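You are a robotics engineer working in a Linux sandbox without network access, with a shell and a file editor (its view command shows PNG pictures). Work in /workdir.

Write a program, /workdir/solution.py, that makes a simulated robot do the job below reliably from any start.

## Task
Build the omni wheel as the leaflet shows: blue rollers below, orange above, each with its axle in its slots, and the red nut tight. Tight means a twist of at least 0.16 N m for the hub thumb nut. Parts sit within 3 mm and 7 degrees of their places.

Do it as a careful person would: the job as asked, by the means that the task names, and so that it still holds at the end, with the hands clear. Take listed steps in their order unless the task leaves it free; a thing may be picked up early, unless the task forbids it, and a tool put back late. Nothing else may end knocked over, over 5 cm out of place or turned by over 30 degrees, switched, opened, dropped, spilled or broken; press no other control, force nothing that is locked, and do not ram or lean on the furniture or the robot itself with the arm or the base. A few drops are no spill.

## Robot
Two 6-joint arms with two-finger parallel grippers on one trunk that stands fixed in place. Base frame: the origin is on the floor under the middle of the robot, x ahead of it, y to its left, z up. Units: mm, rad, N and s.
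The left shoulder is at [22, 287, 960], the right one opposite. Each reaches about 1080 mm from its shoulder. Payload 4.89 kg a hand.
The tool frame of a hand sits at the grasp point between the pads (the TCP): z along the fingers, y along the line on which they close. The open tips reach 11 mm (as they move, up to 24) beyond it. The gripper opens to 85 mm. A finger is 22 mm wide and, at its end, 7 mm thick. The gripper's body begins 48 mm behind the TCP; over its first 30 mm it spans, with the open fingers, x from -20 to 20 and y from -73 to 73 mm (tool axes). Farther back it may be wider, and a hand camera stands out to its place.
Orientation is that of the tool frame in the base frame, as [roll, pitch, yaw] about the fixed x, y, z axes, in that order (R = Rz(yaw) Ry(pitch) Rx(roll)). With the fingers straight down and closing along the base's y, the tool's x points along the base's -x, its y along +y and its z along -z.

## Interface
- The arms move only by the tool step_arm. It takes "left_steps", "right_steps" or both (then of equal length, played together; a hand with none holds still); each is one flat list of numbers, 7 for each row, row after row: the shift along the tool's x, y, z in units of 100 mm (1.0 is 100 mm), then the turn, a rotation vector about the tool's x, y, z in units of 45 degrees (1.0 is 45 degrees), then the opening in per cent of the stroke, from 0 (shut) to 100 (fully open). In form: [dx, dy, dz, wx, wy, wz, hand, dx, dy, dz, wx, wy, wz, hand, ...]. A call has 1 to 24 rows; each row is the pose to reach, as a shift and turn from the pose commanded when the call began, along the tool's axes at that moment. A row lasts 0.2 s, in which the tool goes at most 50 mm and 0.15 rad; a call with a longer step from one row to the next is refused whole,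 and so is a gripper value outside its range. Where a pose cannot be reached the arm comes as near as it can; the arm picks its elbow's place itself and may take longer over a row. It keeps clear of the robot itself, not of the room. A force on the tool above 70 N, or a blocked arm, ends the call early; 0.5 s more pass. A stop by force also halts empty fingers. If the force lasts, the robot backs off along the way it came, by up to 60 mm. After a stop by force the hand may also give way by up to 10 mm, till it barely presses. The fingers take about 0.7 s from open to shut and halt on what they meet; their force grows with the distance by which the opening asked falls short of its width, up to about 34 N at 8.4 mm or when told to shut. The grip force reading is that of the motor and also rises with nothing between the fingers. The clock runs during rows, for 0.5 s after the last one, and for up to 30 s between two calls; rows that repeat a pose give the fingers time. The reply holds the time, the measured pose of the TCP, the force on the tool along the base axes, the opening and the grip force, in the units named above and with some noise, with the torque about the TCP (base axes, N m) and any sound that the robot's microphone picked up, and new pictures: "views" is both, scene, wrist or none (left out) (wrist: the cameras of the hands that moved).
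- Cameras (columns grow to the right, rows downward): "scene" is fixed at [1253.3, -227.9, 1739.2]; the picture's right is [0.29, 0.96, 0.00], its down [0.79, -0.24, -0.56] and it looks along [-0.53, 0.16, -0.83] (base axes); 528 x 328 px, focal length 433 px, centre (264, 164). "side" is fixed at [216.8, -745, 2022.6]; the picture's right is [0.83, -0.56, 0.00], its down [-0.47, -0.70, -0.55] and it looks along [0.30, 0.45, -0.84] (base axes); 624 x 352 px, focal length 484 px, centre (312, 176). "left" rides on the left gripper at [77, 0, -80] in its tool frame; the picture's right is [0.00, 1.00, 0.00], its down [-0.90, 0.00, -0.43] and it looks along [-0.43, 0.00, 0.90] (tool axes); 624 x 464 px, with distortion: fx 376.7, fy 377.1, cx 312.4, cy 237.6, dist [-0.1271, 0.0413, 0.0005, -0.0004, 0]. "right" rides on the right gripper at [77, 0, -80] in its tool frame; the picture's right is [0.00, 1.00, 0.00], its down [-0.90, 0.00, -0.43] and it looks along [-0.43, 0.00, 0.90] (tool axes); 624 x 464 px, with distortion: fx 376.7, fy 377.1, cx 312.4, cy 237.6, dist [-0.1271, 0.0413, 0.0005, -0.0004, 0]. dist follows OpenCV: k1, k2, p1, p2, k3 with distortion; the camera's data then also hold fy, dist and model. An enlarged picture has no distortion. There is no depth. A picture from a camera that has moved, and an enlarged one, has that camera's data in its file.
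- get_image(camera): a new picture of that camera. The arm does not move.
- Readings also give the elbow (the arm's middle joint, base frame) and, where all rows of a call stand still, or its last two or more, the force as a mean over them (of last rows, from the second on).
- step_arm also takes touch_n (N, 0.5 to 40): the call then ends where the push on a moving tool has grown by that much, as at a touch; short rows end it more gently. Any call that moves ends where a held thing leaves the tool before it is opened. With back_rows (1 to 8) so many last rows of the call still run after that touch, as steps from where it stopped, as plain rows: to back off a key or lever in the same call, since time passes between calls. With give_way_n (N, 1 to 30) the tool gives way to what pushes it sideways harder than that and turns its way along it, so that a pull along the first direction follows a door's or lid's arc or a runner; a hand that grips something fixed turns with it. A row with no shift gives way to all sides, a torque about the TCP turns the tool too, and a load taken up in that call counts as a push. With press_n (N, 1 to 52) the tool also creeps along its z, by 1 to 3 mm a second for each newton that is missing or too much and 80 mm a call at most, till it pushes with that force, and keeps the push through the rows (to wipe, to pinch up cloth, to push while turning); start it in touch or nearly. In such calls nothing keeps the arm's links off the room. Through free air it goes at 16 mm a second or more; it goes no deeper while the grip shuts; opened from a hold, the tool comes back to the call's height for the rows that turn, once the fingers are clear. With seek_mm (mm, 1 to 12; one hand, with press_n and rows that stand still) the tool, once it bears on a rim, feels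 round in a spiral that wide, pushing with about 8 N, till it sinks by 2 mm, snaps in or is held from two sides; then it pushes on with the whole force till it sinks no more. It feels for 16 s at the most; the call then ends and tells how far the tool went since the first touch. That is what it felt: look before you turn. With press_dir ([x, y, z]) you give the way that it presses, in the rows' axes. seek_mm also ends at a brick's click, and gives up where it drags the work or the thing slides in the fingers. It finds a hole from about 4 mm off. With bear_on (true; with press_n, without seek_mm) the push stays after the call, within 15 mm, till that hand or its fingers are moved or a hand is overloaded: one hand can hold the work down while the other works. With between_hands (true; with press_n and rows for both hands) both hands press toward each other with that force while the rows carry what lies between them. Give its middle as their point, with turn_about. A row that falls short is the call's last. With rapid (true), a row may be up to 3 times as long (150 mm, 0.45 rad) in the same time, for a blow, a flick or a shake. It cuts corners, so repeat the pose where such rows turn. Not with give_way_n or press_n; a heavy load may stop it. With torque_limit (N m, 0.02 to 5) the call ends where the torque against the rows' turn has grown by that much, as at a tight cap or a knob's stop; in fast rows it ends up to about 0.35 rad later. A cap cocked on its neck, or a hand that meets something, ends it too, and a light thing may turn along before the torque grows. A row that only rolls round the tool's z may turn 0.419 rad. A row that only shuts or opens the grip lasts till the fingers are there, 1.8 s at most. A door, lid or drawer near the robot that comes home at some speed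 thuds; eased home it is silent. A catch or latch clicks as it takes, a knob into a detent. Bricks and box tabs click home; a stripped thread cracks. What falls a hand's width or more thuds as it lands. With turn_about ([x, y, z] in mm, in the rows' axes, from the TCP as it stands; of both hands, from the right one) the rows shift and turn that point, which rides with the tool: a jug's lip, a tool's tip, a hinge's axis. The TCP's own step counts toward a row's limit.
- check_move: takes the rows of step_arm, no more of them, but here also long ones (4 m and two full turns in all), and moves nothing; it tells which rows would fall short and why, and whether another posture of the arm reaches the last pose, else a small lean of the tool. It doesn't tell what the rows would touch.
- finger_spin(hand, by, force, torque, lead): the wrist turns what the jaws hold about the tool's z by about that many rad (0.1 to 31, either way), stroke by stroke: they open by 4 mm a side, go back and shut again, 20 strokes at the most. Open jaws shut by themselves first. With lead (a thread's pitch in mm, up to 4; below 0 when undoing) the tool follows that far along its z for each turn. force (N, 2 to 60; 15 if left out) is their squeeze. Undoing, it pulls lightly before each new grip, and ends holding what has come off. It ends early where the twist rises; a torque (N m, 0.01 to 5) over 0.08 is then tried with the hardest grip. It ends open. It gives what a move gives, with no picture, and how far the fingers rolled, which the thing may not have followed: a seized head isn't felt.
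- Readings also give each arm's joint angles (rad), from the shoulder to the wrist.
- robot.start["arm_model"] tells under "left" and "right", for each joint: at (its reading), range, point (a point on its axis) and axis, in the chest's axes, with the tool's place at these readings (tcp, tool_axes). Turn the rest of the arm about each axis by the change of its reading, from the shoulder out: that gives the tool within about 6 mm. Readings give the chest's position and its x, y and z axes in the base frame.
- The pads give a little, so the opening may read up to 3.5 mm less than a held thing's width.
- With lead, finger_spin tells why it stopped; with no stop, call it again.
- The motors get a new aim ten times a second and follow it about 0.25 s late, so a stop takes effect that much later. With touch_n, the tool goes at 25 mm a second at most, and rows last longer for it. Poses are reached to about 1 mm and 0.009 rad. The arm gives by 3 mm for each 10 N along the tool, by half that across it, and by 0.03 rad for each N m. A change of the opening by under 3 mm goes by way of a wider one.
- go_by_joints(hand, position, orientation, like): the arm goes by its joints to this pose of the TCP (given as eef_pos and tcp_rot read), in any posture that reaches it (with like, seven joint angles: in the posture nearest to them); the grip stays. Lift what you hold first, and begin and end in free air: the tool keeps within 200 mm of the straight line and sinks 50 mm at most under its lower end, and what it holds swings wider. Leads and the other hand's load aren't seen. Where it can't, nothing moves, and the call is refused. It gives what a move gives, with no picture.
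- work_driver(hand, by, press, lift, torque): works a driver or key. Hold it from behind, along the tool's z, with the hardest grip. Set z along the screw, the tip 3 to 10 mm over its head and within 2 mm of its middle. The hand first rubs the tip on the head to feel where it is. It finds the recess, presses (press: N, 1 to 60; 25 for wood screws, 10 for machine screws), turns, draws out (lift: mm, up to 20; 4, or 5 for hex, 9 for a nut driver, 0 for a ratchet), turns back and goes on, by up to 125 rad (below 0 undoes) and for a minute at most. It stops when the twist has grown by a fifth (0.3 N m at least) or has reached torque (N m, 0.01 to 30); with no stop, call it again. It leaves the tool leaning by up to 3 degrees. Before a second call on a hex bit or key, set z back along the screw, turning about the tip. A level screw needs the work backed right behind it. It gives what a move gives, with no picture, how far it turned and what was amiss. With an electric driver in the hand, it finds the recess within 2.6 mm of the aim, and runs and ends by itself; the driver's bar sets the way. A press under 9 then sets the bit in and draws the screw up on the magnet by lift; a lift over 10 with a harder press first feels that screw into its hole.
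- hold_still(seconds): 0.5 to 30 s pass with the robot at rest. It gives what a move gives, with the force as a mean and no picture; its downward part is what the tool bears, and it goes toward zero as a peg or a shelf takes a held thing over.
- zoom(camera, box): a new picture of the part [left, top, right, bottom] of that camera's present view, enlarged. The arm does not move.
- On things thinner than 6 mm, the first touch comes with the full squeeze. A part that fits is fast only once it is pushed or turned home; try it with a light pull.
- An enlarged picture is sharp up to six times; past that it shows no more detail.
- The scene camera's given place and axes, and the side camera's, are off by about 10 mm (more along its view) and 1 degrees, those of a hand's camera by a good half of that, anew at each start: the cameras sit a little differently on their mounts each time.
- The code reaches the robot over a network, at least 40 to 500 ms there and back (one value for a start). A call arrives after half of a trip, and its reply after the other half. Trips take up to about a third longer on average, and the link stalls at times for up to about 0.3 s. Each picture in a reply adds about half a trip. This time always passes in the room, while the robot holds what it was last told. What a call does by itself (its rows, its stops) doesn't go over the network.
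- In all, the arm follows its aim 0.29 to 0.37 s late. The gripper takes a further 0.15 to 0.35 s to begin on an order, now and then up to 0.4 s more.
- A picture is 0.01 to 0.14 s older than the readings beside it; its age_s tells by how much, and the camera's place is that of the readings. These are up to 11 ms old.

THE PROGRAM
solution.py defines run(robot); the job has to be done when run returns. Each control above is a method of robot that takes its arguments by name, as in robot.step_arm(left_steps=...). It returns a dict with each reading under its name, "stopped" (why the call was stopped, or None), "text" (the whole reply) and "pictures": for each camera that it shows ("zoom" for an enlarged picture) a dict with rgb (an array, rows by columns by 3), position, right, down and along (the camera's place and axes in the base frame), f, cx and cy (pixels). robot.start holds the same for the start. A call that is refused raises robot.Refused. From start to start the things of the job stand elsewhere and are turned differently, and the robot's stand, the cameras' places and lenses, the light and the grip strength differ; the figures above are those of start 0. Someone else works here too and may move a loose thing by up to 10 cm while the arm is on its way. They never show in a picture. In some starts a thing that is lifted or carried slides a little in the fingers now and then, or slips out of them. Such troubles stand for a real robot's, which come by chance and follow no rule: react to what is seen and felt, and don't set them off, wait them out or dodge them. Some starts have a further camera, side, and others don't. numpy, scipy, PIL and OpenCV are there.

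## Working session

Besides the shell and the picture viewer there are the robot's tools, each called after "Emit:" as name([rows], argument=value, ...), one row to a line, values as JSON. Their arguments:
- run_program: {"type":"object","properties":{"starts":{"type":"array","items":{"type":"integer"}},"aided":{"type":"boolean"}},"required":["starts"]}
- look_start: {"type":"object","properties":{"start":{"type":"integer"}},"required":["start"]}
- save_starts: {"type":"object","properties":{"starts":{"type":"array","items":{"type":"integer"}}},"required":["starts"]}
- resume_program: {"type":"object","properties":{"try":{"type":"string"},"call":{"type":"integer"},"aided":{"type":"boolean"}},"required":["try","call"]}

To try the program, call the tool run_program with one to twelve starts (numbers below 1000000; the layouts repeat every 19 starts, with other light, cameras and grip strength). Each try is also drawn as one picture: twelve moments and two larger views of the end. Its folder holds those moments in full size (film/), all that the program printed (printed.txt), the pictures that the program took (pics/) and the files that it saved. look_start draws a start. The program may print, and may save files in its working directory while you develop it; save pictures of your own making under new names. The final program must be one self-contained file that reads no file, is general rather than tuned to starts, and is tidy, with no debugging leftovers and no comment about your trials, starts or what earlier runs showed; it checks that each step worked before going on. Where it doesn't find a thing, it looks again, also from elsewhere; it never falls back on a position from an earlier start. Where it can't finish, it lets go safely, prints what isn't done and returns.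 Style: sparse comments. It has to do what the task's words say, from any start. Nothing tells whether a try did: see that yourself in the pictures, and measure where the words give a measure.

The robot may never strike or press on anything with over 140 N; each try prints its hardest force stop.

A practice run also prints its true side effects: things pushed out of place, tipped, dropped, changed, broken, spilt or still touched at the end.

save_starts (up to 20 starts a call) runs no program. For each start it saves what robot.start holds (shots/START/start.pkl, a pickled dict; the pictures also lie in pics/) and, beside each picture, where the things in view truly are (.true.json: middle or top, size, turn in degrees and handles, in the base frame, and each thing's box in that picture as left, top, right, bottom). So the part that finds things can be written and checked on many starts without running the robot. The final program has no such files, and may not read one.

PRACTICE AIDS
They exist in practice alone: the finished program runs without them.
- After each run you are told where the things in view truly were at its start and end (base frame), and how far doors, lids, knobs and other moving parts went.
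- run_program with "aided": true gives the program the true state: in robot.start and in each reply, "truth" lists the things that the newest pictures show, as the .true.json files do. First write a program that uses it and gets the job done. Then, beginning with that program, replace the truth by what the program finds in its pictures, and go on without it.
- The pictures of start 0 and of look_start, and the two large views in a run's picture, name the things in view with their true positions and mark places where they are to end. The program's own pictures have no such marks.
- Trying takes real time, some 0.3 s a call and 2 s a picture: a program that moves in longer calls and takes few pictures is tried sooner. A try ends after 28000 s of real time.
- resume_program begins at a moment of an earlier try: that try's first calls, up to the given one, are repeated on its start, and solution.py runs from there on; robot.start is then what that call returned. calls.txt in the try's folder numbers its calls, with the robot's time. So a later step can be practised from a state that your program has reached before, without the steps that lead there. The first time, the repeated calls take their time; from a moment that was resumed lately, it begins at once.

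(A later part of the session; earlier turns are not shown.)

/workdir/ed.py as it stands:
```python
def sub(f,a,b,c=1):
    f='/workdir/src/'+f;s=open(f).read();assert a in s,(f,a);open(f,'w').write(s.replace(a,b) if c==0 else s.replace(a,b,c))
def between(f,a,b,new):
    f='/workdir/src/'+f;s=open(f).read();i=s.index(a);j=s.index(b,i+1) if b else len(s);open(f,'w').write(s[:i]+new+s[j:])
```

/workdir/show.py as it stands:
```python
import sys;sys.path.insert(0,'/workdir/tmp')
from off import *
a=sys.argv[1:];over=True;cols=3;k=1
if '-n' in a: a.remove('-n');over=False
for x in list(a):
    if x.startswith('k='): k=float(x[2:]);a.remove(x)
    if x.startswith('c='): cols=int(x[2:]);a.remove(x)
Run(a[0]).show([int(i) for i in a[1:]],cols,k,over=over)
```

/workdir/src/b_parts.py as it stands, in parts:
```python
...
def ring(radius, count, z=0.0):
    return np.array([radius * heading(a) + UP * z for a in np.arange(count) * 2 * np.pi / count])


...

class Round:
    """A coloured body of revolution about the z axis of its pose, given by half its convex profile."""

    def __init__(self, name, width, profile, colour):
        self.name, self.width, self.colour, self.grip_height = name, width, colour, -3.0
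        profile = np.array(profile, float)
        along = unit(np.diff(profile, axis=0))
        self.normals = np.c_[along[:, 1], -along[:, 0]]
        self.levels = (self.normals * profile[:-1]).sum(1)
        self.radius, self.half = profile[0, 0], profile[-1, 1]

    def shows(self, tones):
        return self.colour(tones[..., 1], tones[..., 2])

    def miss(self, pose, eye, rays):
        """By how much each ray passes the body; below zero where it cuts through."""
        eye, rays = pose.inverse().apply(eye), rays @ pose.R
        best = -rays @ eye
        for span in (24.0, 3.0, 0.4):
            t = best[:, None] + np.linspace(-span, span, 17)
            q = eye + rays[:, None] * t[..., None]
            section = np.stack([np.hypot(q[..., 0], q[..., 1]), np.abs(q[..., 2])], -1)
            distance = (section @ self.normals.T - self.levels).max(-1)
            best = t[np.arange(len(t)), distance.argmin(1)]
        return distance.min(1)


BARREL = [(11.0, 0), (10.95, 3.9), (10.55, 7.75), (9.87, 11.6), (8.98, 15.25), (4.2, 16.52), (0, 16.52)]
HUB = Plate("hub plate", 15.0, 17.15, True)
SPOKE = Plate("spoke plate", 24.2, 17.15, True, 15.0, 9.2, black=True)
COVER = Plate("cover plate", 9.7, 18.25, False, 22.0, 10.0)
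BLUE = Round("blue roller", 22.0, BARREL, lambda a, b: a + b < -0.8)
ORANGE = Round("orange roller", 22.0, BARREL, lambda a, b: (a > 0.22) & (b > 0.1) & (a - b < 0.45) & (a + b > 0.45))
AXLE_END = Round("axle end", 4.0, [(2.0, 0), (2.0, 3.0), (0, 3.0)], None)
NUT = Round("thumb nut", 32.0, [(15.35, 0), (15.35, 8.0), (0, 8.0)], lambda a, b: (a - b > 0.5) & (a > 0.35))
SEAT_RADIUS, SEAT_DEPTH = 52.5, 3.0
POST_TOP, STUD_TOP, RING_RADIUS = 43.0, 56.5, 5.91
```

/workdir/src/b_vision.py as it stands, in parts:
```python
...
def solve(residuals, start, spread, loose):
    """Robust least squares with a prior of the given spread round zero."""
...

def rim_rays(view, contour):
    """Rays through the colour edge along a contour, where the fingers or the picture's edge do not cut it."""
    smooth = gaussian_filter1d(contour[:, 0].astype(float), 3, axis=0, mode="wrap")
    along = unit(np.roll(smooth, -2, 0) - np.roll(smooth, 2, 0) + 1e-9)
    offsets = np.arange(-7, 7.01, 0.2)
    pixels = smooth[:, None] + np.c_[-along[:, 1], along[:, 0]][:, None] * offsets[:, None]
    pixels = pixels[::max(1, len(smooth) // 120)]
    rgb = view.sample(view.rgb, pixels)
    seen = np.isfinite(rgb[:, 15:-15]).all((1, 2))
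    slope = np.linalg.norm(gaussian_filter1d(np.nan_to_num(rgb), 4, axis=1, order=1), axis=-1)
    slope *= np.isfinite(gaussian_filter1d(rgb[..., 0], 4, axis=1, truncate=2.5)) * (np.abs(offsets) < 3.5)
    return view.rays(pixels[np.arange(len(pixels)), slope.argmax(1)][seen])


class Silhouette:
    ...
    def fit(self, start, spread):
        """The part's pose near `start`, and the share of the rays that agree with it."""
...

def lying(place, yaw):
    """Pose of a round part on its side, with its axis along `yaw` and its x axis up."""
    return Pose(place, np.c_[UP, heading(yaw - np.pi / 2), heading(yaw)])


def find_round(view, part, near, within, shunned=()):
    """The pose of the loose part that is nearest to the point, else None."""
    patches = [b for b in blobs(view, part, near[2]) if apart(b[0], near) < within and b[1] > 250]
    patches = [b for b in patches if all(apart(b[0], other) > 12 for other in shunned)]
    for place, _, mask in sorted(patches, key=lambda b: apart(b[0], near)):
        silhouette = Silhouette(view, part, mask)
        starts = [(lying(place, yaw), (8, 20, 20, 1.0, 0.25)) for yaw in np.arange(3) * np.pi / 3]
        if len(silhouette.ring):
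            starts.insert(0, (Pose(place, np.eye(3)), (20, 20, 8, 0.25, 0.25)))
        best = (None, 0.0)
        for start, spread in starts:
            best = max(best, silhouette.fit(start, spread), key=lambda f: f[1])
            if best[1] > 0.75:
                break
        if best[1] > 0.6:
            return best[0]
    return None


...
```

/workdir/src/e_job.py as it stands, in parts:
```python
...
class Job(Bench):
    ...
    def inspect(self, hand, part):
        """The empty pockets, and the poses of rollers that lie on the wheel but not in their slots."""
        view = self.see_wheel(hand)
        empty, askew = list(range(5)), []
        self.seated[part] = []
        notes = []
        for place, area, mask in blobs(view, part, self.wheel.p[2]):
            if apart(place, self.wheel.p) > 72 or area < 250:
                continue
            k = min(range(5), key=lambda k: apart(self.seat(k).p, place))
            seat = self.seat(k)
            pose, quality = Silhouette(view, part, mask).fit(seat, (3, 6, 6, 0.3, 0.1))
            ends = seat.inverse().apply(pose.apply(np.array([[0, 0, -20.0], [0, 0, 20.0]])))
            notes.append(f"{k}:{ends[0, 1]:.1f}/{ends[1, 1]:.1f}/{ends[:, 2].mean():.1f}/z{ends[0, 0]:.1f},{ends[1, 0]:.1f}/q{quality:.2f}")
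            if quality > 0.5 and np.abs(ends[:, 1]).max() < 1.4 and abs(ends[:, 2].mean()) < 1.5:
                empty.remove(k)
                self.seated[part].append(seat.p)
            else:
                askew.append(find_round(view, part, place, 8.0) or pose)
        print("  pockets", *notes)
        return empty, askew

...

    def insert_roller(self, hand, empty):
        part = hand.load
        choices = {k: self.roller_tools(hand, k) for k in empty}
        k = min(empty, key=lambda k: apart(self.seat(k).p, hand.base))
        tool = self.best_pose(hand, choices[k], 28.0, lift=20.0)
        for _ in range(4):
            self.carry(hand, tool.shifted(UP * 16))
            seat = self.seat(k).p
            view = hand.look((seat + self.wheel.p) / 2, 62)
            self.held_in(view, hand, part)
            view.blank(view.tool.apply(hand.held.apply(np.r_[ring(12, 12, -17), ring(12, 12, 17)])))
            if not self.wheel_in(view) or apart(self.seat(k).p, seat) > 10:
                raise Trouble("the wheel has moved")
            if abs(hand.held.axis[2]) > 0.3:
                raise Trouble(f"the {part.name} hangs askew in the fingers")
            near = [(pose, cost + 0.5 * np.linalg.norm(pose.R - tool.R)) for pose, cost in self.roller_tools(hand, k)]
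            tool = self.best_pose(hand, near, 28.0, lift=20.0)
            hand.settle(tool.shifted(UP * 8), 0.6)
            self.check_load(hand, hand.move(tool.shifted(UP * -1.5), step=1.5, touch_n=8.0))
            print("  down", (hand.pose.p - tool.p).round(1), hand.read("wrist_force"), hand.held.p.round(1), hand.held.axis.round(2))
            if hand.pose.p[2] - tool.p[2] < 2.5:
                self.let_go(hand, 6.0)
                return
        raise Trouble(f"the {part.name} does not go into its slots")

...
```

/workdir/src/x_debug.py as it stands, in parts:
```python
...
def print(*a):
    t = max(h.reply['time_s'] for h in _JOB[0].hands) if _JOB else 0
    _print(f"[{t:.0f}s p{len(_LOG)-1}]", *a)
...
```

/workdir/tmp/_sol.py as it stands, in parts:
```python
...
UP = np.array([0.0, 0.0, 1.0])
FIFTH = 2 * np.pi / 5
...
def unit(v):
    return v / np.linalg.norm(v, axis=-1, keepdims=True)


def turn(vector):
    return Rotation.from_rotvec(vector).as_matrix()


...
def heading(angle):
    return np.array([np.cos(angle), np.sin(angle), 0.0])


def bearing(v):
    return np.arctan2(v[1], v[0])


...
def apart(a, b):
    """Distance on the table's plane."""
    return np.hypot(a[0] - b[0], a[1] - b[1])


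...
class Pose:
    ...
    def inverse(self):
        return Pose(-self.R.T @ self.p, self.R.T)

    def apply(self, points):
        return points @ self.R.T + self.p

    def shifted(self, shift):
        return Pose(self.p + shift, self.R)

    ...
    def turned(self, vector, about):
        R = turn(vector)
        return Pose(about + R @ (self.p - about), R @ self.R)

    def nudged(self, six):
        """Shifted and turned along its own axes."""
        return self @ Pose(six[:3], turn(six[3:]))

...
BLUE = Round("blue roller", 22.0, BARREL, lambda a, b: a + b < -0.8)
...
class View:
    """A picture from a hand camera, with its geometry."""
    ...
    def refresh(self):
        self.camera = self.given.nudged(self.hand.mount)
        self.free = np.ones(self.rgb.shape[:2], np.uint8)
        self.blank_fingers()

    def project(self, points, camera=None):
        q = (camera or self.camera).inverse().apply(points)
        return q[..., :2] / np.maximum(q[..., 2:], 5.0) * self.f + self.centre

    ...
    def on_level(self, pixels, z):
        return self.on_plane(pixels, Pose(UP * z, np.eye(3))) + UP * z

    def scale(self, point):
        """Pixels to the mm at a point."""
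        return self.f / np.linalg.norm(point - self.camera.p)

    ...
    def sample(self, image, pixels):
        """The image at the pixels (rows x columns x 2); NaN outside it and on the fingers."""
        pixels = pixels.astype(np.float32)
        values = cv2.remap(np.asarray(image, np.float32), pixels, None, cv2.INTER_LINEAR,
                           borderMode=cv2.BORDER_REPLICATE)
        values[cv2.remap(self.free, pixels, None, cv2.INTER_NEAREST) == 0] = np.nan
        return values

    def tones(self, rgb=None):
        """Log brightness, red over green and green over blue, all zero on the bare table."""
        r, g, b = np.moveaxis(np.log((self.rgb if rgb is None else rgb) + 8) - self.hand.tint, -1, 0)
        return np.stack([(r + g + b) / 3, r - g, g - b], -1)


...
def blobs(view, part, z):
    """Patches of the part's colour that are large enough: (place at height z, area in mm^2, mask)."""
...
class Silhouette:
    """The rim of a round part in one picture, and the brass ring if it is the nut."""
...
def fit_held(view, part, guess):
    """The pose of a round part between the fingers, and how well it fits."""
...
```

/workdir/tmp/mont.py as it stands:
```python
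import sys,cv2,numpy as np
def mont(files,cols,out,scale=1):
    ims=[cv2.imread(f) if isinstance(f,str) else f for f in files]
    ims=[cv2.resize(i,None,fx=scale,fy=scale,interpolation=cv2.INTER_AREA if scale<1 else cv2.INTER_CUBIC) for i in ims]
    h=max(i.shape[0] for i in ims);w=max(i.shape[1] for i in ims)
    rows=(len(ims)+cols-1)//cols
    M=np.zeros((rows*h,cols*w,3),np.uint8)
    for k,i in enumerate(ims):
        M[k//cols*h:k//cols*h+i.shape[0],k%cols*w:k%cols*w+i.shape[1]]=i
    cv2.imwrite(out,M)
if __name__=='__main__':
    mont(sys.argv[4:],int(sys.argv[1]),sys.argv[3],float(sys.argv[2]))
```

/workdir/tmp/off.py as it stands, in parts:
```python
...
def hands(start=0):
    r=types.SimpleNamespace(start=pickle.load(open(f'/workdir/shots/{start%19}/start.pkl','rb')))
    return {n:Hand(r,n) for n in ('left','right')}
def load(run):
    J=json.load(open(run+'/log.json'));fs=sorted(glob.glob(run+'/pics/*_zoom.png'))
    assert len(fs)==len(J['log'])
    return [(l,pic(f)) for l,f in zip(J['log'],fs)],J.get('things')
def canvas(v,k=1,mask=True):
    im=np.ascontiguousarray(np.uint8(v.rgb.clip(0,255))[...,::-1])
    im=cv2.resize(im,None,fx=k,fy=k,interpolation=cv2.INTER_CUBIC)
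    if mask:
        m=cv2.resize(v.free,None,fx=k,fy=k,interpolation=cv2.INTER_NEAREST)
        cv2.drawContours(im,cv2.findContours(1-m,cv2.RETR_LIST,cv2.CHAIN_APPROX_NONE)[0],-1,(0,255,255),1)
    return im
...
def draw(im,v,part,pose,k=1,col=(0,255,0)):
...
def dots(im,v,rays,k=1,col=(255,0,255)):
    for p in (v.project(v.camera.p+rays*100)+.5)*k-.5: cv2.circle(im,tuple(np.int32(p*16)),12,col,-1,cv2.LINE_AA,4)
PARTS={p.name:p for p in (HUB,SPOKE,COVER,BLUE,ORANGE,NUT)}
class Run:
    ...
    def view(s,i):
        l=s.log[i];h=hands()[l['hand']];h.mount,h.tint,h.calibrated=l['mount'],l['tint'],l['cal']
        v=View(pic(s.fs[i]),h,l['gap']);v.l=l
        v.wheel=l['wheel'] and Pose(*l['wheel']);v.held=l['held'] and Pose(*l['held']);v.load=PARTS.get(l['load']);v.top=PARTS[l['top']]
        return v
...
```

```bash
cd /workdir; head -12 runs/007_start4/printed.txt; python3 show.py 007 38 41 42 50 55 71
```

```text
[56s p12]   pockets
[81s p15]   down [ 0.1 -0.4  0.2] [0.2 1.6 3.4] [-0.3 -0.4 17.4] [-1.   -0.04 -0.01]
[88s p16]   pockets 1:-0.3/-0.5/0.6/z0.6,0.1/q0.89
[117s p19]   down [-0.  -0.1 -0.4] [-0.3  0.4  2.1] [-0.3 -0.2 18.1] [-1.   -0.03 -0.09]
[123s p20]   pockets 1:-0.3/-0.4/0.6/z0.2,-0.1/q0.87 2:0.2/0.1/-0.4/z0.1,0.2/q0.89
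[150s p23]   down [-0.4  0.5  7. ] [0.2 0.4 0.4] [-1.6  0.2 20.5] [-0.99 -0.02 -0.1 ]
[159s p24]   down [ 0.8 -1.4  4.4] [0.9 0.8 1.7] [-2.4  0.2 21.5] [-0.99 -0.01 -0.12]
[167s p25]   down [ 1.  -0.5  3.4] [ 0.8  0.  -0.1] [-3.3  0.4 22.4] [-1.   -0.03 -0.09]
[175s p26]   down [-0.4  0.2  3.6] [0.5 0.3 0.8] [-4.2  0.4 23.5] [-1.   -0.03 -0.08]
[175s p26] trying again: the blue roller does not go into its slots
[189s p27]   pockets 2:0.0/0.1/-0.5/z1.0,-0.9/q0.85 1:-0.4/-0.2/0.5/z-0.1,-1.0/q0.92
[213s p30]   down [ 0.8 -0.4 -0.5] [-0.7  1.4  1.7] [-0.2  0.2 17.5] [-1.   -0.02 -0.06]
```

View /workdir/tmp/m1.png

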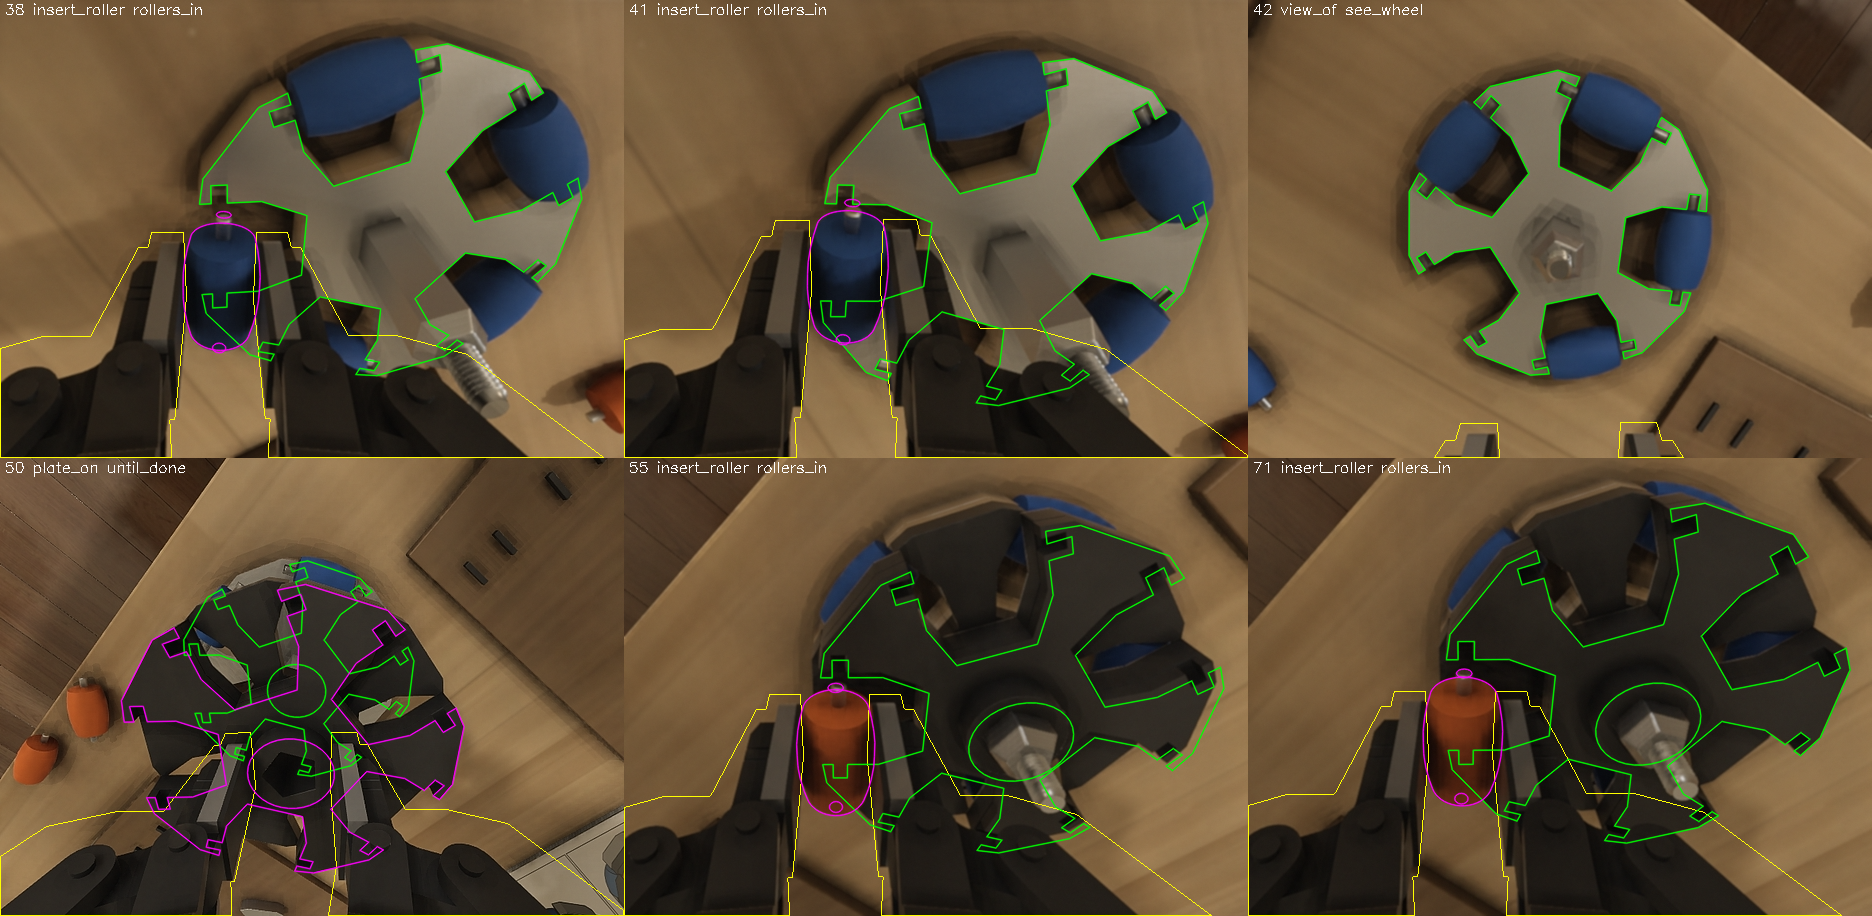

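```bash
cd /workdir; cat > tmp/t6.py <<'EOF'
from off import *
R=Run('007');ims=[]
for i in (23,38,41,55,63,71,75,30):
    v=R.view(i);v.gap+=2.3;v.refresh();part=v.load
    g=v.tool@Pose(np.array([0,0,17.]),v.held.R);p,q=fit_held(v,part,g);h=v.tool.inverse()@p;print(i,h.p,h.axis,round(q,2))
    im=canvas(v,3);im=np.uint8(255*(im/255.)**.6);u=np.int32(v.project(p.p)*3)
    b=[b for b in blobs(v,part,p.p[2]) if apart(b[0],p.p)<18]
    if b: dots(im,v,Silhouette(v,part,max(b,key=lambda b:b[1])[2]).rim,3)
    draw(im,v,part,p,3)
    ims.append(im[u[1]-300:u[1]+250,u[0]-190:u[0]+190])
mont(ims,4,'tmp/m1.png',1.1)
EOF
python3 tmp/t6.py
```

```text
23 [-1.34  0.2  20.07] [-1.   -0.02 -0.08] 0.78
38 [-2.72  0.31 19.8 ] [-1.   -0.03 -0.08] 0.62
41 [-3.88  0.26 21.17] [-1.   -0.06 -0.04] 0.61
55 [-1.85  0.45 16.77] [-1.   -0.02  0.01] 0.46
63 [-0.43  0.29 15.49] [-1.   -0.04 -0.08] 0.43
71 [ 0.6   0.46 17.19] [-1.   -0.02  0.02] 0.5
75 [ 0.76 -0.22 18.29] [-1.   -0.01  0.  ] 0.37
30 [-0.16  0.18 17.5 ] [-1.   -0.02 -0.06] 0.85
```

View /workdir/tmp/m1.png

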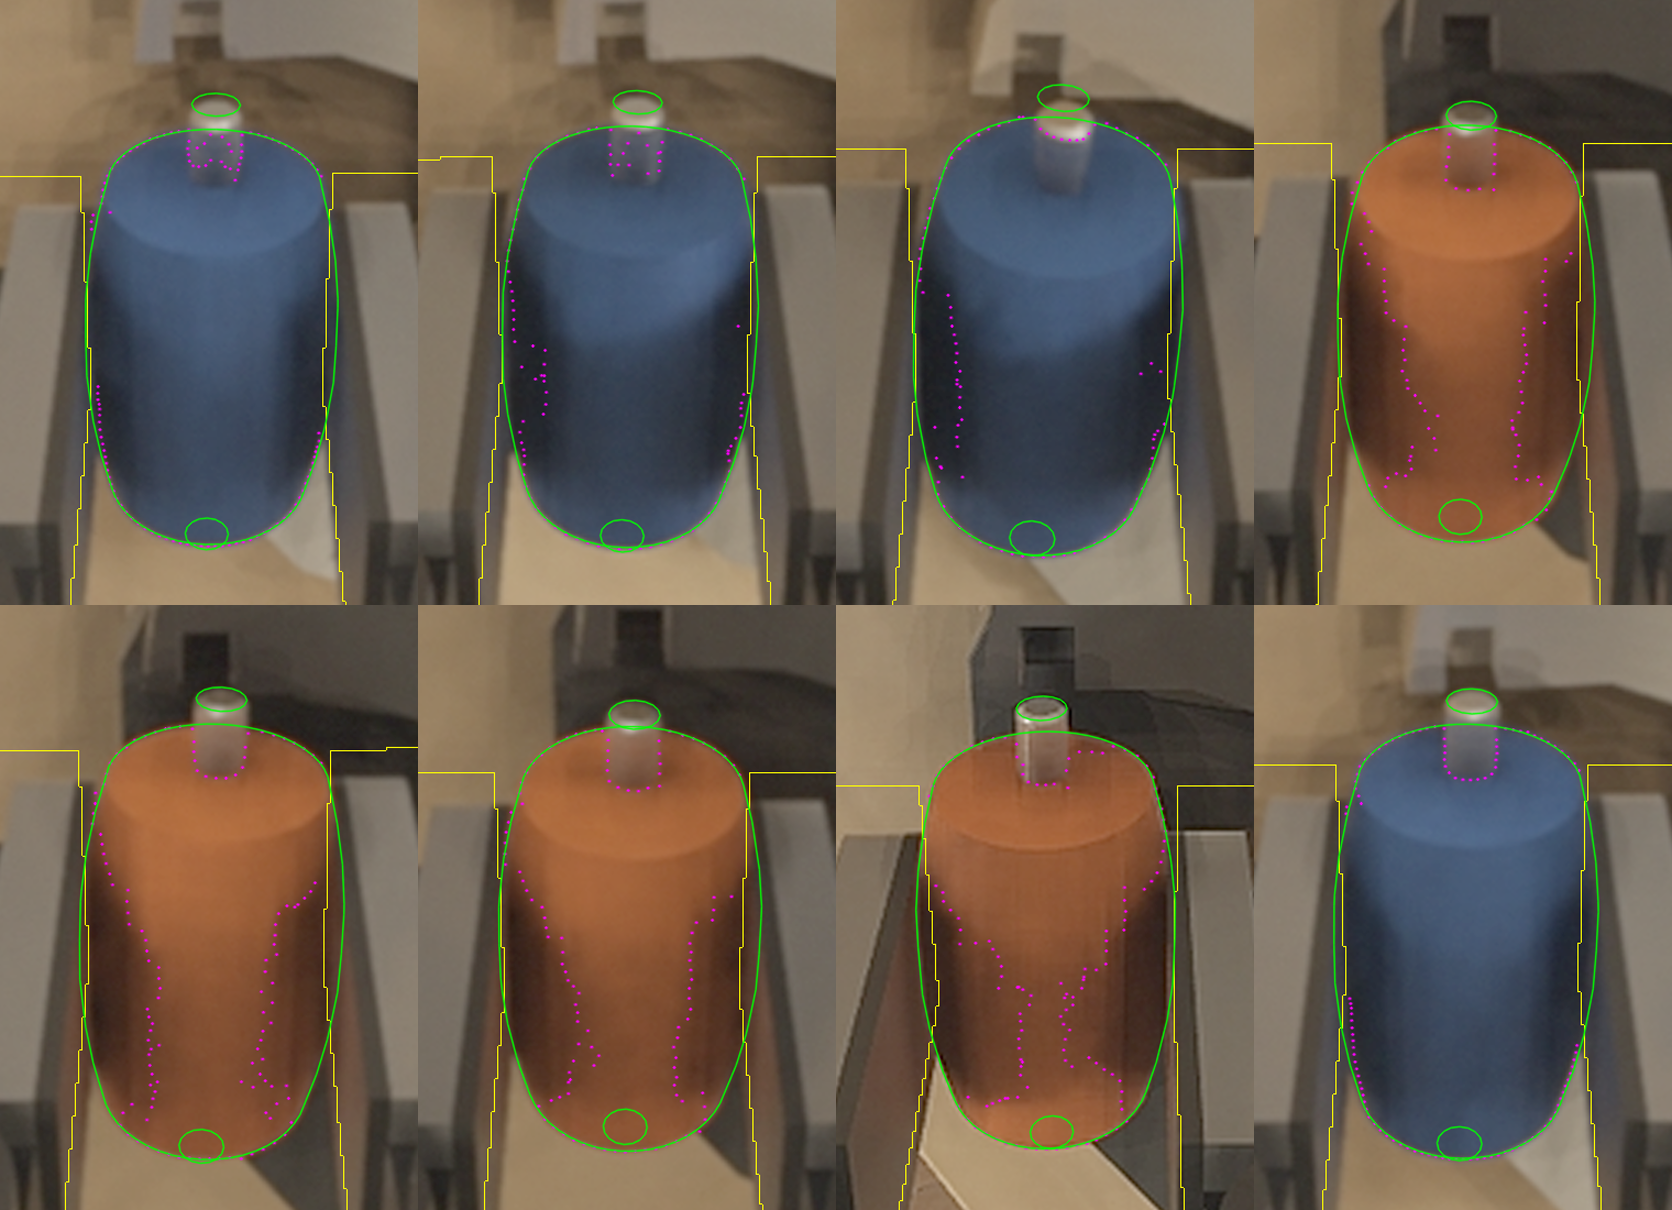

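```bash
cd /workdir; python3 - <<'EOF'
from ed import *
between('b_parts.py','class Round:','HUB =','''class Round:
    """A coloured body of revolution about the z axis of its pose, given by half its convex profile."""

    def __init__(self, name, width, profile, bore, hue, colour):
        self.name, self.width, self.bore, self.hue, self.shows = name, width, bore, np.array(hue), colour
        self.radius, self.half, self.grip_height = width / 2, profile[-1][1], -3.0
        self.profile = np.array([(r, -z) for r, z in profile[:0:-1]] + profile, float)
        along = unit(np.diff(self.profile, axis=0))
        self.facets = np.c_[along[:, 1], -along[:, 0]]

    def edges(self, eye):
        """The edges that an eye at this place in the part's axes sees, as rows of point, normal and kind.

        The normals are square to the line of sight and lead out of the coloured surface.
        """
        rows = []

        def add(points, tangents, outward, kind):
            normals = unit(np.cross(tangents, points - eye))
            normals *= np.sign((normals * outward).sum(-1, keepdims=True))
            rows.append(np.c_[points, normals, np.full(len(points), kind)])

        def limbs(a, b, cosine, sign, kind):
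            for side in (-1, 1):
                radial = heading(bearing(eye) + side * np.arccos(cosine))
                shares = np.arange(0.5, np.linalg.norm(b - a) / 1.3)[:, None] * 1.3 / np.linalg.norm(b - a)
                first, last = (r * radial + z * UP for r, z in (a, b))
                add(first + shares * (last - first), last - first, sign * (radial + 0.1 * first), kind)

        around, aside = ring(1.0, 48), np.hypot(eye[0], eye[1]) + 1e-6
        limits = (self.facets * (self.profile[:-1] - [0, eye[2]])).sum(1)
        facing = np.outer(self.facets[:, 0], around @ eye) > limits[:, None]
        for k, (r, z) in enumerate(self.profile[1:-1]):
            for chosen, kind in ((facing[k] != facing[k + 1], RIM), (facing[k] & facing[k + 1] & (r == CREASE_RADIUS), CREASE)):
                add(r * around[chosen] + z * UP, np.cross(UP, around[chosen]), r * around[chosen] + z * UP, kind)
            if abs(limits[k + 1]) < self.facets[k + 1, 0] * aside:
                limbs(self.profile[k + 1], self.profile[k + 2], limits[k + 1] / (self.facets[k + 1, 0] * aside), 1, RIM)
        end = np.sign(eye[2]) * self.half
        if abs(eye[2]) - self.half > 0.35 * aside:
            near = around if self is NUT else around[::2][around[::2] @ eye > 0]
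            add(self.bore * near + end * UP, np.cross(UP, near), -near, BORE)
        return np.concatenate(rows)


RIM, CREASE, BORE = range(3)
CREASE_RADIUS = 8.98
BARREL = [(11.0, 0), (10.95, 3.9), (10.55, 7.75), (9.87, 11.6), (CREASE_RADIUS, 15.25), (4.2, 16.52), (0, 16.52)]
''')
between('b_parts.py','BLUE =',None,'''BLUE = Round("blue roller", 22.0, BARREL, 2.0, (-0.6, -0.8), is_blue)
ORANGE = Round("orange roller", 22.0, BARREL, 2.0, (0.85, 0.53), is_orange)
NUT = Round("thumb nut", 32.0, [(15.5, 0), (15.5, 8.0), (0, 8.0)], 5.91, (0.75, -0.66), is_red)
SEAT_RADIUS, SEAT_DEPTH = 52.5, 3.0
POST_TOP, STUD_TOP = 43.0, 56.5


''')
sub('b_parts.py','RIM, CREASE, BORE =','''def is_blue(tones):
    return tones[..., 1] + tones[..., 2] < -0.8


def is_orange(tones):
    a, b = tones[..., 1], tones[..., 2]
    return (a > 0.22) & (b > 0.1) & (a - b < 0.45) & (a + b > 0.45)


def is_red(tones):
    return (tones[..., 1] - tones[..., 2] > 0.5) & (tones[..., 1] > 0.35)


RIM, CREASE, BORE =''')
between('b_vision.py','def rim_rays(','def lying(','''def round_edges(view, part, pose, reach):
    """The part's edge rows, with the offset of the picture's edge from each, and which are found and in view."""
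    rows = part.edges(pose.inverse().apply(view.camera.p))
    offsets = np.arange(-reach - 1.0, reach + 1.01, 0.05)
    rgb = view.sample(view.rgb, view.project(pose.apply(rows[:, None, :3] + rows[:, None, 3:6] * offsets[:, None])))
    blur = max(3.0, 16.0 / view.scale(pose.p))
    slope = np.linalg.norm(gaussian_filter1d(rgb, blur, axis=1, order=1, truncate=3), axis=-1) * blur
    hue = gaussian_filter1d(view.tones(rgb)[..., 1:] @ part.hue, blur, axis=1, truncate=2)
    drop = np.roll(hue, 12, 1) - np.roll(hue, -12, 1)
    crease = (rows[:, 6] == CREASE)[:, None]
    weight = np.where(crease, 0.4 * (np.abs(drop) < 0.3) * (hue > 0.3) * (reach < 2), np.clip(drop - 0.1, 0, 0.5))
    peak = (slope >= np.roll(slope, 1, 1)) & (slope >= np.roll(slope, -1, 1)) & (np.abs(offsets) <= reach)
    score = np.nan_to_num(np.sqrt(slope) * weight * peak * np.exp(-0.5 * (offsets / reach) ** 2))
    seen = np.isfinite(drop[:, len(offsets) // 2])
    return rows, offsets[score.argmax(1)], score.max(1) > 0.2, seen


def fit_round(view, part, start, spread, reaches=(5.0, 2.5, 1.2, 0.7, 0.5)):
    """The part's pose near `start`, and the share of its visible outline that fits."""
    x = np.zeros(5)
    for reach in reaches:
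        pose = start.nudged(np.r_[x, 0])
        rows, offsets, found, _ = round_edges(view, part, pose, reach if reach > 1 or part is not NUT else 1.0)
        if found.sum() < 15:
            return start, 0.0
        rows, normals = rows[found], rows[found, 3:6] @ pose.R.T
        targets = pose.apply(rows[:, :3]) + normals * offsets[found, None]
        weights = np.where(rows[:, 6] == BORE, 2.0, 0.3 if part is NUT else 1.0)

        def errors(x):
            return weights * ((start.nudged(np.r_[x, 0]).apply(rows[:, :3]) - targets) * normals).sum(1)

        x = solve(errors, x, np.array(spread), reach / 4)
    pose = start.nudged(np.r_[x, 0])
    rows, offsets, found, seen = round_edges(view, part, pose, 1.5)
    good = found & (np.abs(offsets) < np.where((rows[:, 6] == RIM) & (part is NUT), 0.9, 0.35))
    counted = seen & (rows[:, 6] != CREASE)
    return pose, (good & counted).sum() / max(counted.sum(), 40)


''')
between('b_vision.py','def find_round(',None,'''def best_fit(view, part, starts):
    best = (None, 0.0)
    for start, spread in starts:
        best = max(best, fit_round(view, part, start, spread), key=lambda fit: fit[1])
        if best[1] > 0.8:
            break
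    return best


def find_round(view, part, near, within, shunned=()):
    """The pose of the loose part that is nearest to the point, else None."""
    patches = [b for b in blobs(view, part, near[2]) if apart(b[0], near) < within and b[1] > 200]
    patches = [b for b in patches if all(apart(b[0], other) > 12 for other in shunned)]
    for place, area, mask in sorted(patches, key=lambda b: apart(b[0], near)):
        spots = view.on_level(np.argwhere(mask)[::5, ::-1].astype(float), near[2])[:, :2]
        spreads, axes = np.linalg.eigh(np.cov(spots.T))
        yaw = bearing(axes[:, 1])
        places = [place]
        if area > 900 and part is not NUT:
            places += [place + side * np.sqrt(spreads[1]) * heading(yaw) for side in (-0.85, 0.85)]
        starts = [(lying(p, yaw + off), (8, 20, 20, 1.0, 0.2)) for off in (0, 0.7, -0.7, 1.57) for p in places]
        if part is NUT:
            tilts = [np.eye(3)] + [turn(0.5 * heading(k * FIFTH)) for k in range(5)]
            starts = [(Pose(place, R), (20, 20, 8, 0.3, 0.3)) for R in tilts] + starts
        pose, quality = best_fit(view, part, starts)
        if quality > 0.55:
            return pose
    return None


def fit_held(view, part, guess):
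    """The pose of a round part between the fingers, and how well it fits."""
    hinge, ahead = view.tool.R[:, 1], view.tool.R[:, 0]
    starts = [guess.turned(hinge * pitch, guess.p).shifted(ahead * shift)
              for shift in (0, -7, 7) for pitch in (0, -0.35, 0.35)]
    return best_fit(view, part, [(start, (4, 4, 4, 0.3, 0.3)) for start in starts])


''')
sub('e_job.py','Silhouette(view, part, mask).fit(seat, (3, 6, 6, 0.3, 0.1))','fit_round(view, part, seat, (3, 6, 6, 0.3, 0.1))')
sub('e_job.py','for place, area, mask in blobs','for place, area, _ in blobs')
EOF
cat >> tmp/off.py <<'EOF'
def edots(im,v,part,pose,k):
    rows,off,found,seen=round_edges(v,part,pose,1.0)
    q=pose.apply(rows[:,:3]+rows[:,3:6]*(off*found)[:,None])
    for p,f,s,kind in zip((v.project(q)+.5)*k-.5,found,seen,rows[:,6]):
        if f or s: cv2.circle(im,tuple(np.int32(p*16)),20,((255,0,255),(255,255,0),(0,255,255))[int(kind)] if f else (0,0,255),-1,cv2.LINE_AA,4)
EOF
cat > tmp/t6.py <<'EOF'
from off import *
import time
ims=[]
for run,ids in (('006',()),('007',(23,38,41,55,63,71,75,30))):
  R=Run(run)
  for i,l in enumerate(R.log):
    if l['by'][-1]!='insert_roller': continue
    v=R.view(i);v.gap+=2.3;v.refresh();part=v.load;t=time.time()
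    g=v.tool@Pose(np.array([0,0,17.]),np.array([[0,0,1.],[0,-1,0],[1,0,0]]));p,q=fit_held(v,part,g);h=v.tool.inverse()@p
    if run=='007' or i<30: print(i,h.p,h.axis,round(q,2),round(time.time()-t,2))
    if i not in ids: continue
    im=canvas(v,3);im=np.uint8(255*(im/255.)**.6);u=np.int32(v.project(p.p)*3)
    draw(im,v,part,p,3);edots(im,v,part,p,3)
    ims.append(im[u[1]-300:u[1]+250,u[0]-190:u[0]+190])
mont(ims,4,'tmp/m1.png',1.1)
EOF
python3 tmp/t6.py
```

```text
15 [-0.95  0.08 18.03] [ 1.   -0.   -0.01] 0.96 0.16
16 [-0.96  0.1  18.04] [ 1.   -0.   -0.01] 0.96 0.14
17 [-0.98  0.1  18.07] [ 1.    0.   -0.01] 0.97 0.14
18 [-1.02  0.08 18.04] [ 1.    0.02 -0.07] 0.96 0.17
22 [-0.85  0.09 17.44] [ 1.    0.01 -0.  ] 0.96 0.14
26 [ 0.3   0.06 19.43] [1.   0.02 0.05] 0.94 0.16
27 [ 0.27  0.06 19.46] [1.   0.02 0.05] 0.93 0.16
28 [ 0.31  0.06 19.41] [1.   0.03 0.04] 0.91 0.15
29 [ 0.2   0.05 19.47] [1.   0.03 0.04] 0.94 0.16
15 [-0.12 -0.28 17.2 ] [1.   0.03 0.01] 0.91 0.14
19 [ 0.07 -0.15 17.64] [1.   0.03 0.07] 0.91 0.15
23 [-0.04  0.15 18.3 ] [1.   0.02 0.  ] 0.95 0.16
24 [ 0.28  0.2  17.89] [ 1.    0.02 -0.03] 0.92 0.15
25 [ 0.16  0.32 17.83] [ 1.    0.04 -0.08] 0.86 0.15
26 [ 0.14  0.31 17.78] [ 0.99  0.05 -0.13] 0.83 0.16
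30 [ 0.25  0.14 17.03] [1.   0.03 0.05] 0.95 0.15
34 [-0.23 -0.29 15.76] [0.99 0.1  0.09] 0.94 0.16
38 [-1.42  0.29 18.08] [1.   0.03 0.01] 0.94 0.15
39 [-1.01  0.29 17.5 ] [ 1.    0.05 -0.08] 0.89 0.33
40 [-1.28  0.31 17.75] [ 0.99  0.05 -0.09] 0.89 0.34
41 [-0.97  0.3  17.4 ] [ 0.99  0.06 -0.09] 0.88 0.34
45 [ 1.31  0.48 18.24] [ 1.    0.   -0.05] 0.92 0.15
55 [-1.71  0.5  16.61] [ 1.    0.01 -0.01] 0.81 0.32
59 [ 0.63  0.46 17.25] [1.   0.01 0.  ] 0.91 0.17
63 [-0.42  0.32 15.47] [1.   0.03 0.09] 0.89 0.15
67 [ 0.43  0.36 17.66] [0.99 0.03 0.1 ] 0.88 0.16
71 [ 0.37  0.48 17.44] [ 1.    0.01 -0.  ] 0.91 0.14
75 [ 0.86 -0.18 18.15] [ 1.    0.01 -0.  ] 0.9 0.15
79 [-0.56 -0.21 16.1 ] [1.   0.04 0.01] 0.92 0.14
83 [ 0.43 -0.16 18.68] [0.99 0.02 0.11] 0.9 0.14
87 [ 0.87 -0.08 16.21] [0.99 0.02 0.1 ] 0.88 0.14
91 [ 1.2  -0.14 17.78] [1.   0.01 0.05] 0.9 0.14
```

View /workdir/tmp/m1.png

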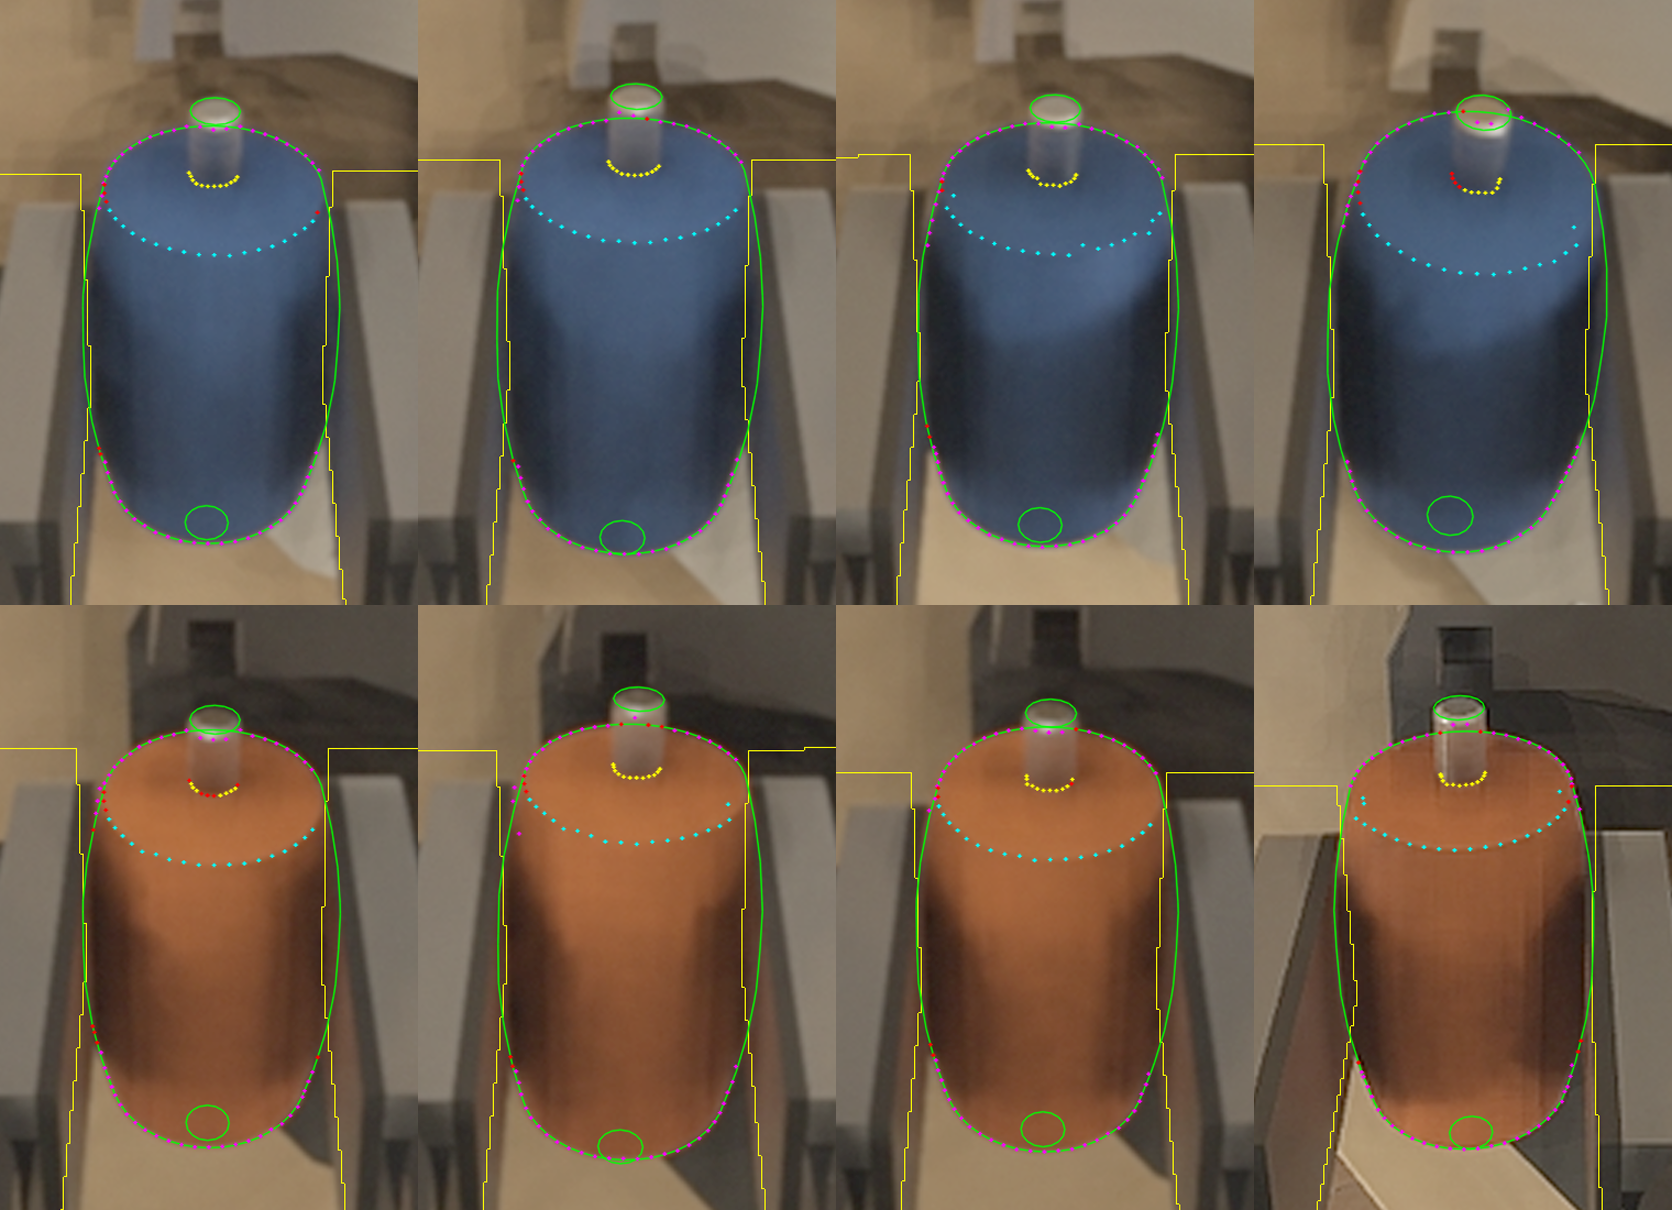

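```bash
cd /workdir; cat > tmp/t4.py <<'EOF'
from off import *
import time
P=pickle.load(open('runs/003_start0/P.pkl','rb'));C=pickle.load(open('tmp/cal005.pkl','rb'))
V=[]
for run in sorted(glob.glob('runs/005*')):
    L,T=load(run);H=hands()
    for l,p in L:
        if 'roller' in l['tag'] or 'nut' in l['tag']:
            h=H[l['hand']];h.mount,h.tint=C[run,h.name][:2];h.calibrated=True;v=View(p,h,85)
            t=min([t for t in T if t['name']==l['tag']],key=lambda t:np.linalg.norm(v.project(np.array(t['centre']))-[312,230]))
            off=C[run,h.name][2]-np.r_[[t['centre'] for t in T if t['name']=='hub plate'][0][:2],755]
            V.append((v,PARTS.get(l['tag'],NUT),np.array(t['centre'])+off,t['tilt']))
            if run.endswith('t0') and 'nut' in l['tag']: V+=[(View(P[k],h,85),)+V[-1][1:] for k in ['Rnut0','Rnut1','Rnut2']]
for v,part,c,t in V:
    t0=time.time();f=find_round(v,part,np.r_[c[:2],753],30);dt=time.time()-t0
    print(part.name,f and (f.p-c,f.axis,t,round(fit_round(v,part,f,[9,9,9,1,1],(.5,))[1],2)),round(dt,2))
R=Run('007')
for i,part in ((42,BLUE),(46,BLUE),(88,ORANGE)):
    v=R.view(i);w=Pose(*R.log[i+1]['wheel']);o=[]
    for k in range(5):
        seat=w@lying(SEAT_RADIUS*heading(k*FIFTH)-SEAT_DEPTH*UP,k*FIFTH+np.pi/2);pose,q=fit_round(v,part,seat,(3,6,6,.3,.1))
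        e=seat.inverse().apply(pose.apply(np.array([[0,0,-20.],[0,0,20.]])));o.append(f"{k}:{e[0,1]:.1f}/{e[1,1]:.1f}/{e[:,2].mean():.1f}/z{e[0,0]:.1f},{e[1,0]:.1f}/q{q:.2f}")
    print(*o)
EOF
python3 tmp/t4.py | sed 's/array//g; s/np.float64//g'
```

```text
blue roller (([0.6 , 1.  , 0.11]), ([-0.95,  0.31, -0.1 ]), 22, (0.95)) 0.2
thumb nut (([ 2.03,  0.8 , -1.01]), ([-0.04, -0.02,  1.  ]), 0, (0.97)) 0.14
thumb nut (([ 1.46,  0.36, -0.04]), ([-0.01,  0.01,  1.  ]), 0, (0.85)) 0.16
thumb nut (([1.58, 0.83, 0.5 ]), ([ 0.01, -0.03,  1.  ]), 0, (1.0)) 0.11
thumb nut (([0.48, 0.9 , 0.73]), ([ 0., -0.,  1.]), 0, (0.78)) 1.29
orange roller (([ 1.21,  1.52, -0.23]), ([-0.99,  0.1 ,  0.11]), 22, (0.96)) 0.21
blue roller (([-0.16,  1.34, -0.13]), ([-0.95, -0.28, -0.1 ]), 22, (1.0)) 0.18
thumb nut (([ 1.06,  0.74, -0.75]), ([-0.02, -0.22,  0.98]), 13, (0.9)) 0.15
orange roller (([0.79, 1.72, 0.07]), ([ 0.37,  0.92, -0.1 ]), 22, (0.92)) 0.18
blue roller (([-0.41,  1.6 ,  0.11]), ([0.24, 0.97, 0.09]), 23, (0.99)) 0.19
thumb nut (([-0.29,  1.51,  0.76]), ([-0.01, -0.  ,  1.  ]), 0, (0.86)) 0.13
orange roller (([ 0.44,  1.5 , -0.01]), ([-0.88, -0.47,  0.05]), 12, (0.96)) 0.19
blue roller (([ 0.18,  0.98, -0.84]), ([0.11, 0.99, 0.08]), 22, (0.99)) 0.23
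thumb nut (([-0.38,  0.72,  1.68]), ([-0.3 ,  0.53,  0.79]), 38, (0.81)) 0.67
orange roller (([-0.12,  0.77, -0.06]), ([-0.74, -0.67, -0.1 ]), 22, (0.94)) 0.18
blue roller (([-0.83,  0.06,  0.27]), ([-0.86,  0.5 , -0.1 ]), 22, (0.94)) 0.17
thumb nut (([-1.  , -0.36,  0.89]), ([-0.  ,  0.01,  1.  ]), 0, (0.87)) 0.15
orange roller (([-0.46,  0.16, -0.32]), ([-0.86, -0.49, -0.1 ]), 22, (0.91)) 0.19
blue roller (([-0.04,  1.58, -0.23]), ([-0.84, -0.53,  0.11]), 22, (0.92)) 0.18
thumb nut (([ 0.23,  2.06, -0.44]), ([-0.03, -0.03,  1.  ]), 0, (0.96)) 0.14
orange roller (([-0.7 ,  2.24,  0.33]), ([-0.55,  0.83,  0.11]), 22, (0.93)) 0.19
0:0.4/0.3/-0.4/z0.4,-0.9/q0.83 1:-0.1/0.1/0.2/z-1.0,-2.2/q0.89 2:0.2/0.1/-0.6/z-0.0,-0.8/q0.79 3:0.3/0.4/0.0/z-0.4,-0.0/q0.79 4:-0.0/0.0/-0.0/z0.0,0.0/q0.00
0:0.8/0.5/-0.4/z-0.2,-1.4/q0.81 1:-0.1/0.3/0.2/z-1.3,-2.6/q0.95 2:0.2/-0.0/-0.5/z0.4,-0.5/q0.76 3:0.3/0.4/0.1/z-0.5,-0.2/q0.78 4:0.7/0.0/-0.3/z-1.9,-0.8/q0.96
0:0.0/-0.0/0.0/z-0.0,0.0/q0.00 1:-0.0/0.0/0.0/z0.0,-0.0/q0.00 2:0.0/-0.0/0.0/z0.0,-0.0/q0.00 3:0.5/0.6/0.3/z-0.1,0.2/q0.88 4:-0.0/0.0/0.0/z-0.0,0.0/q0.00
```

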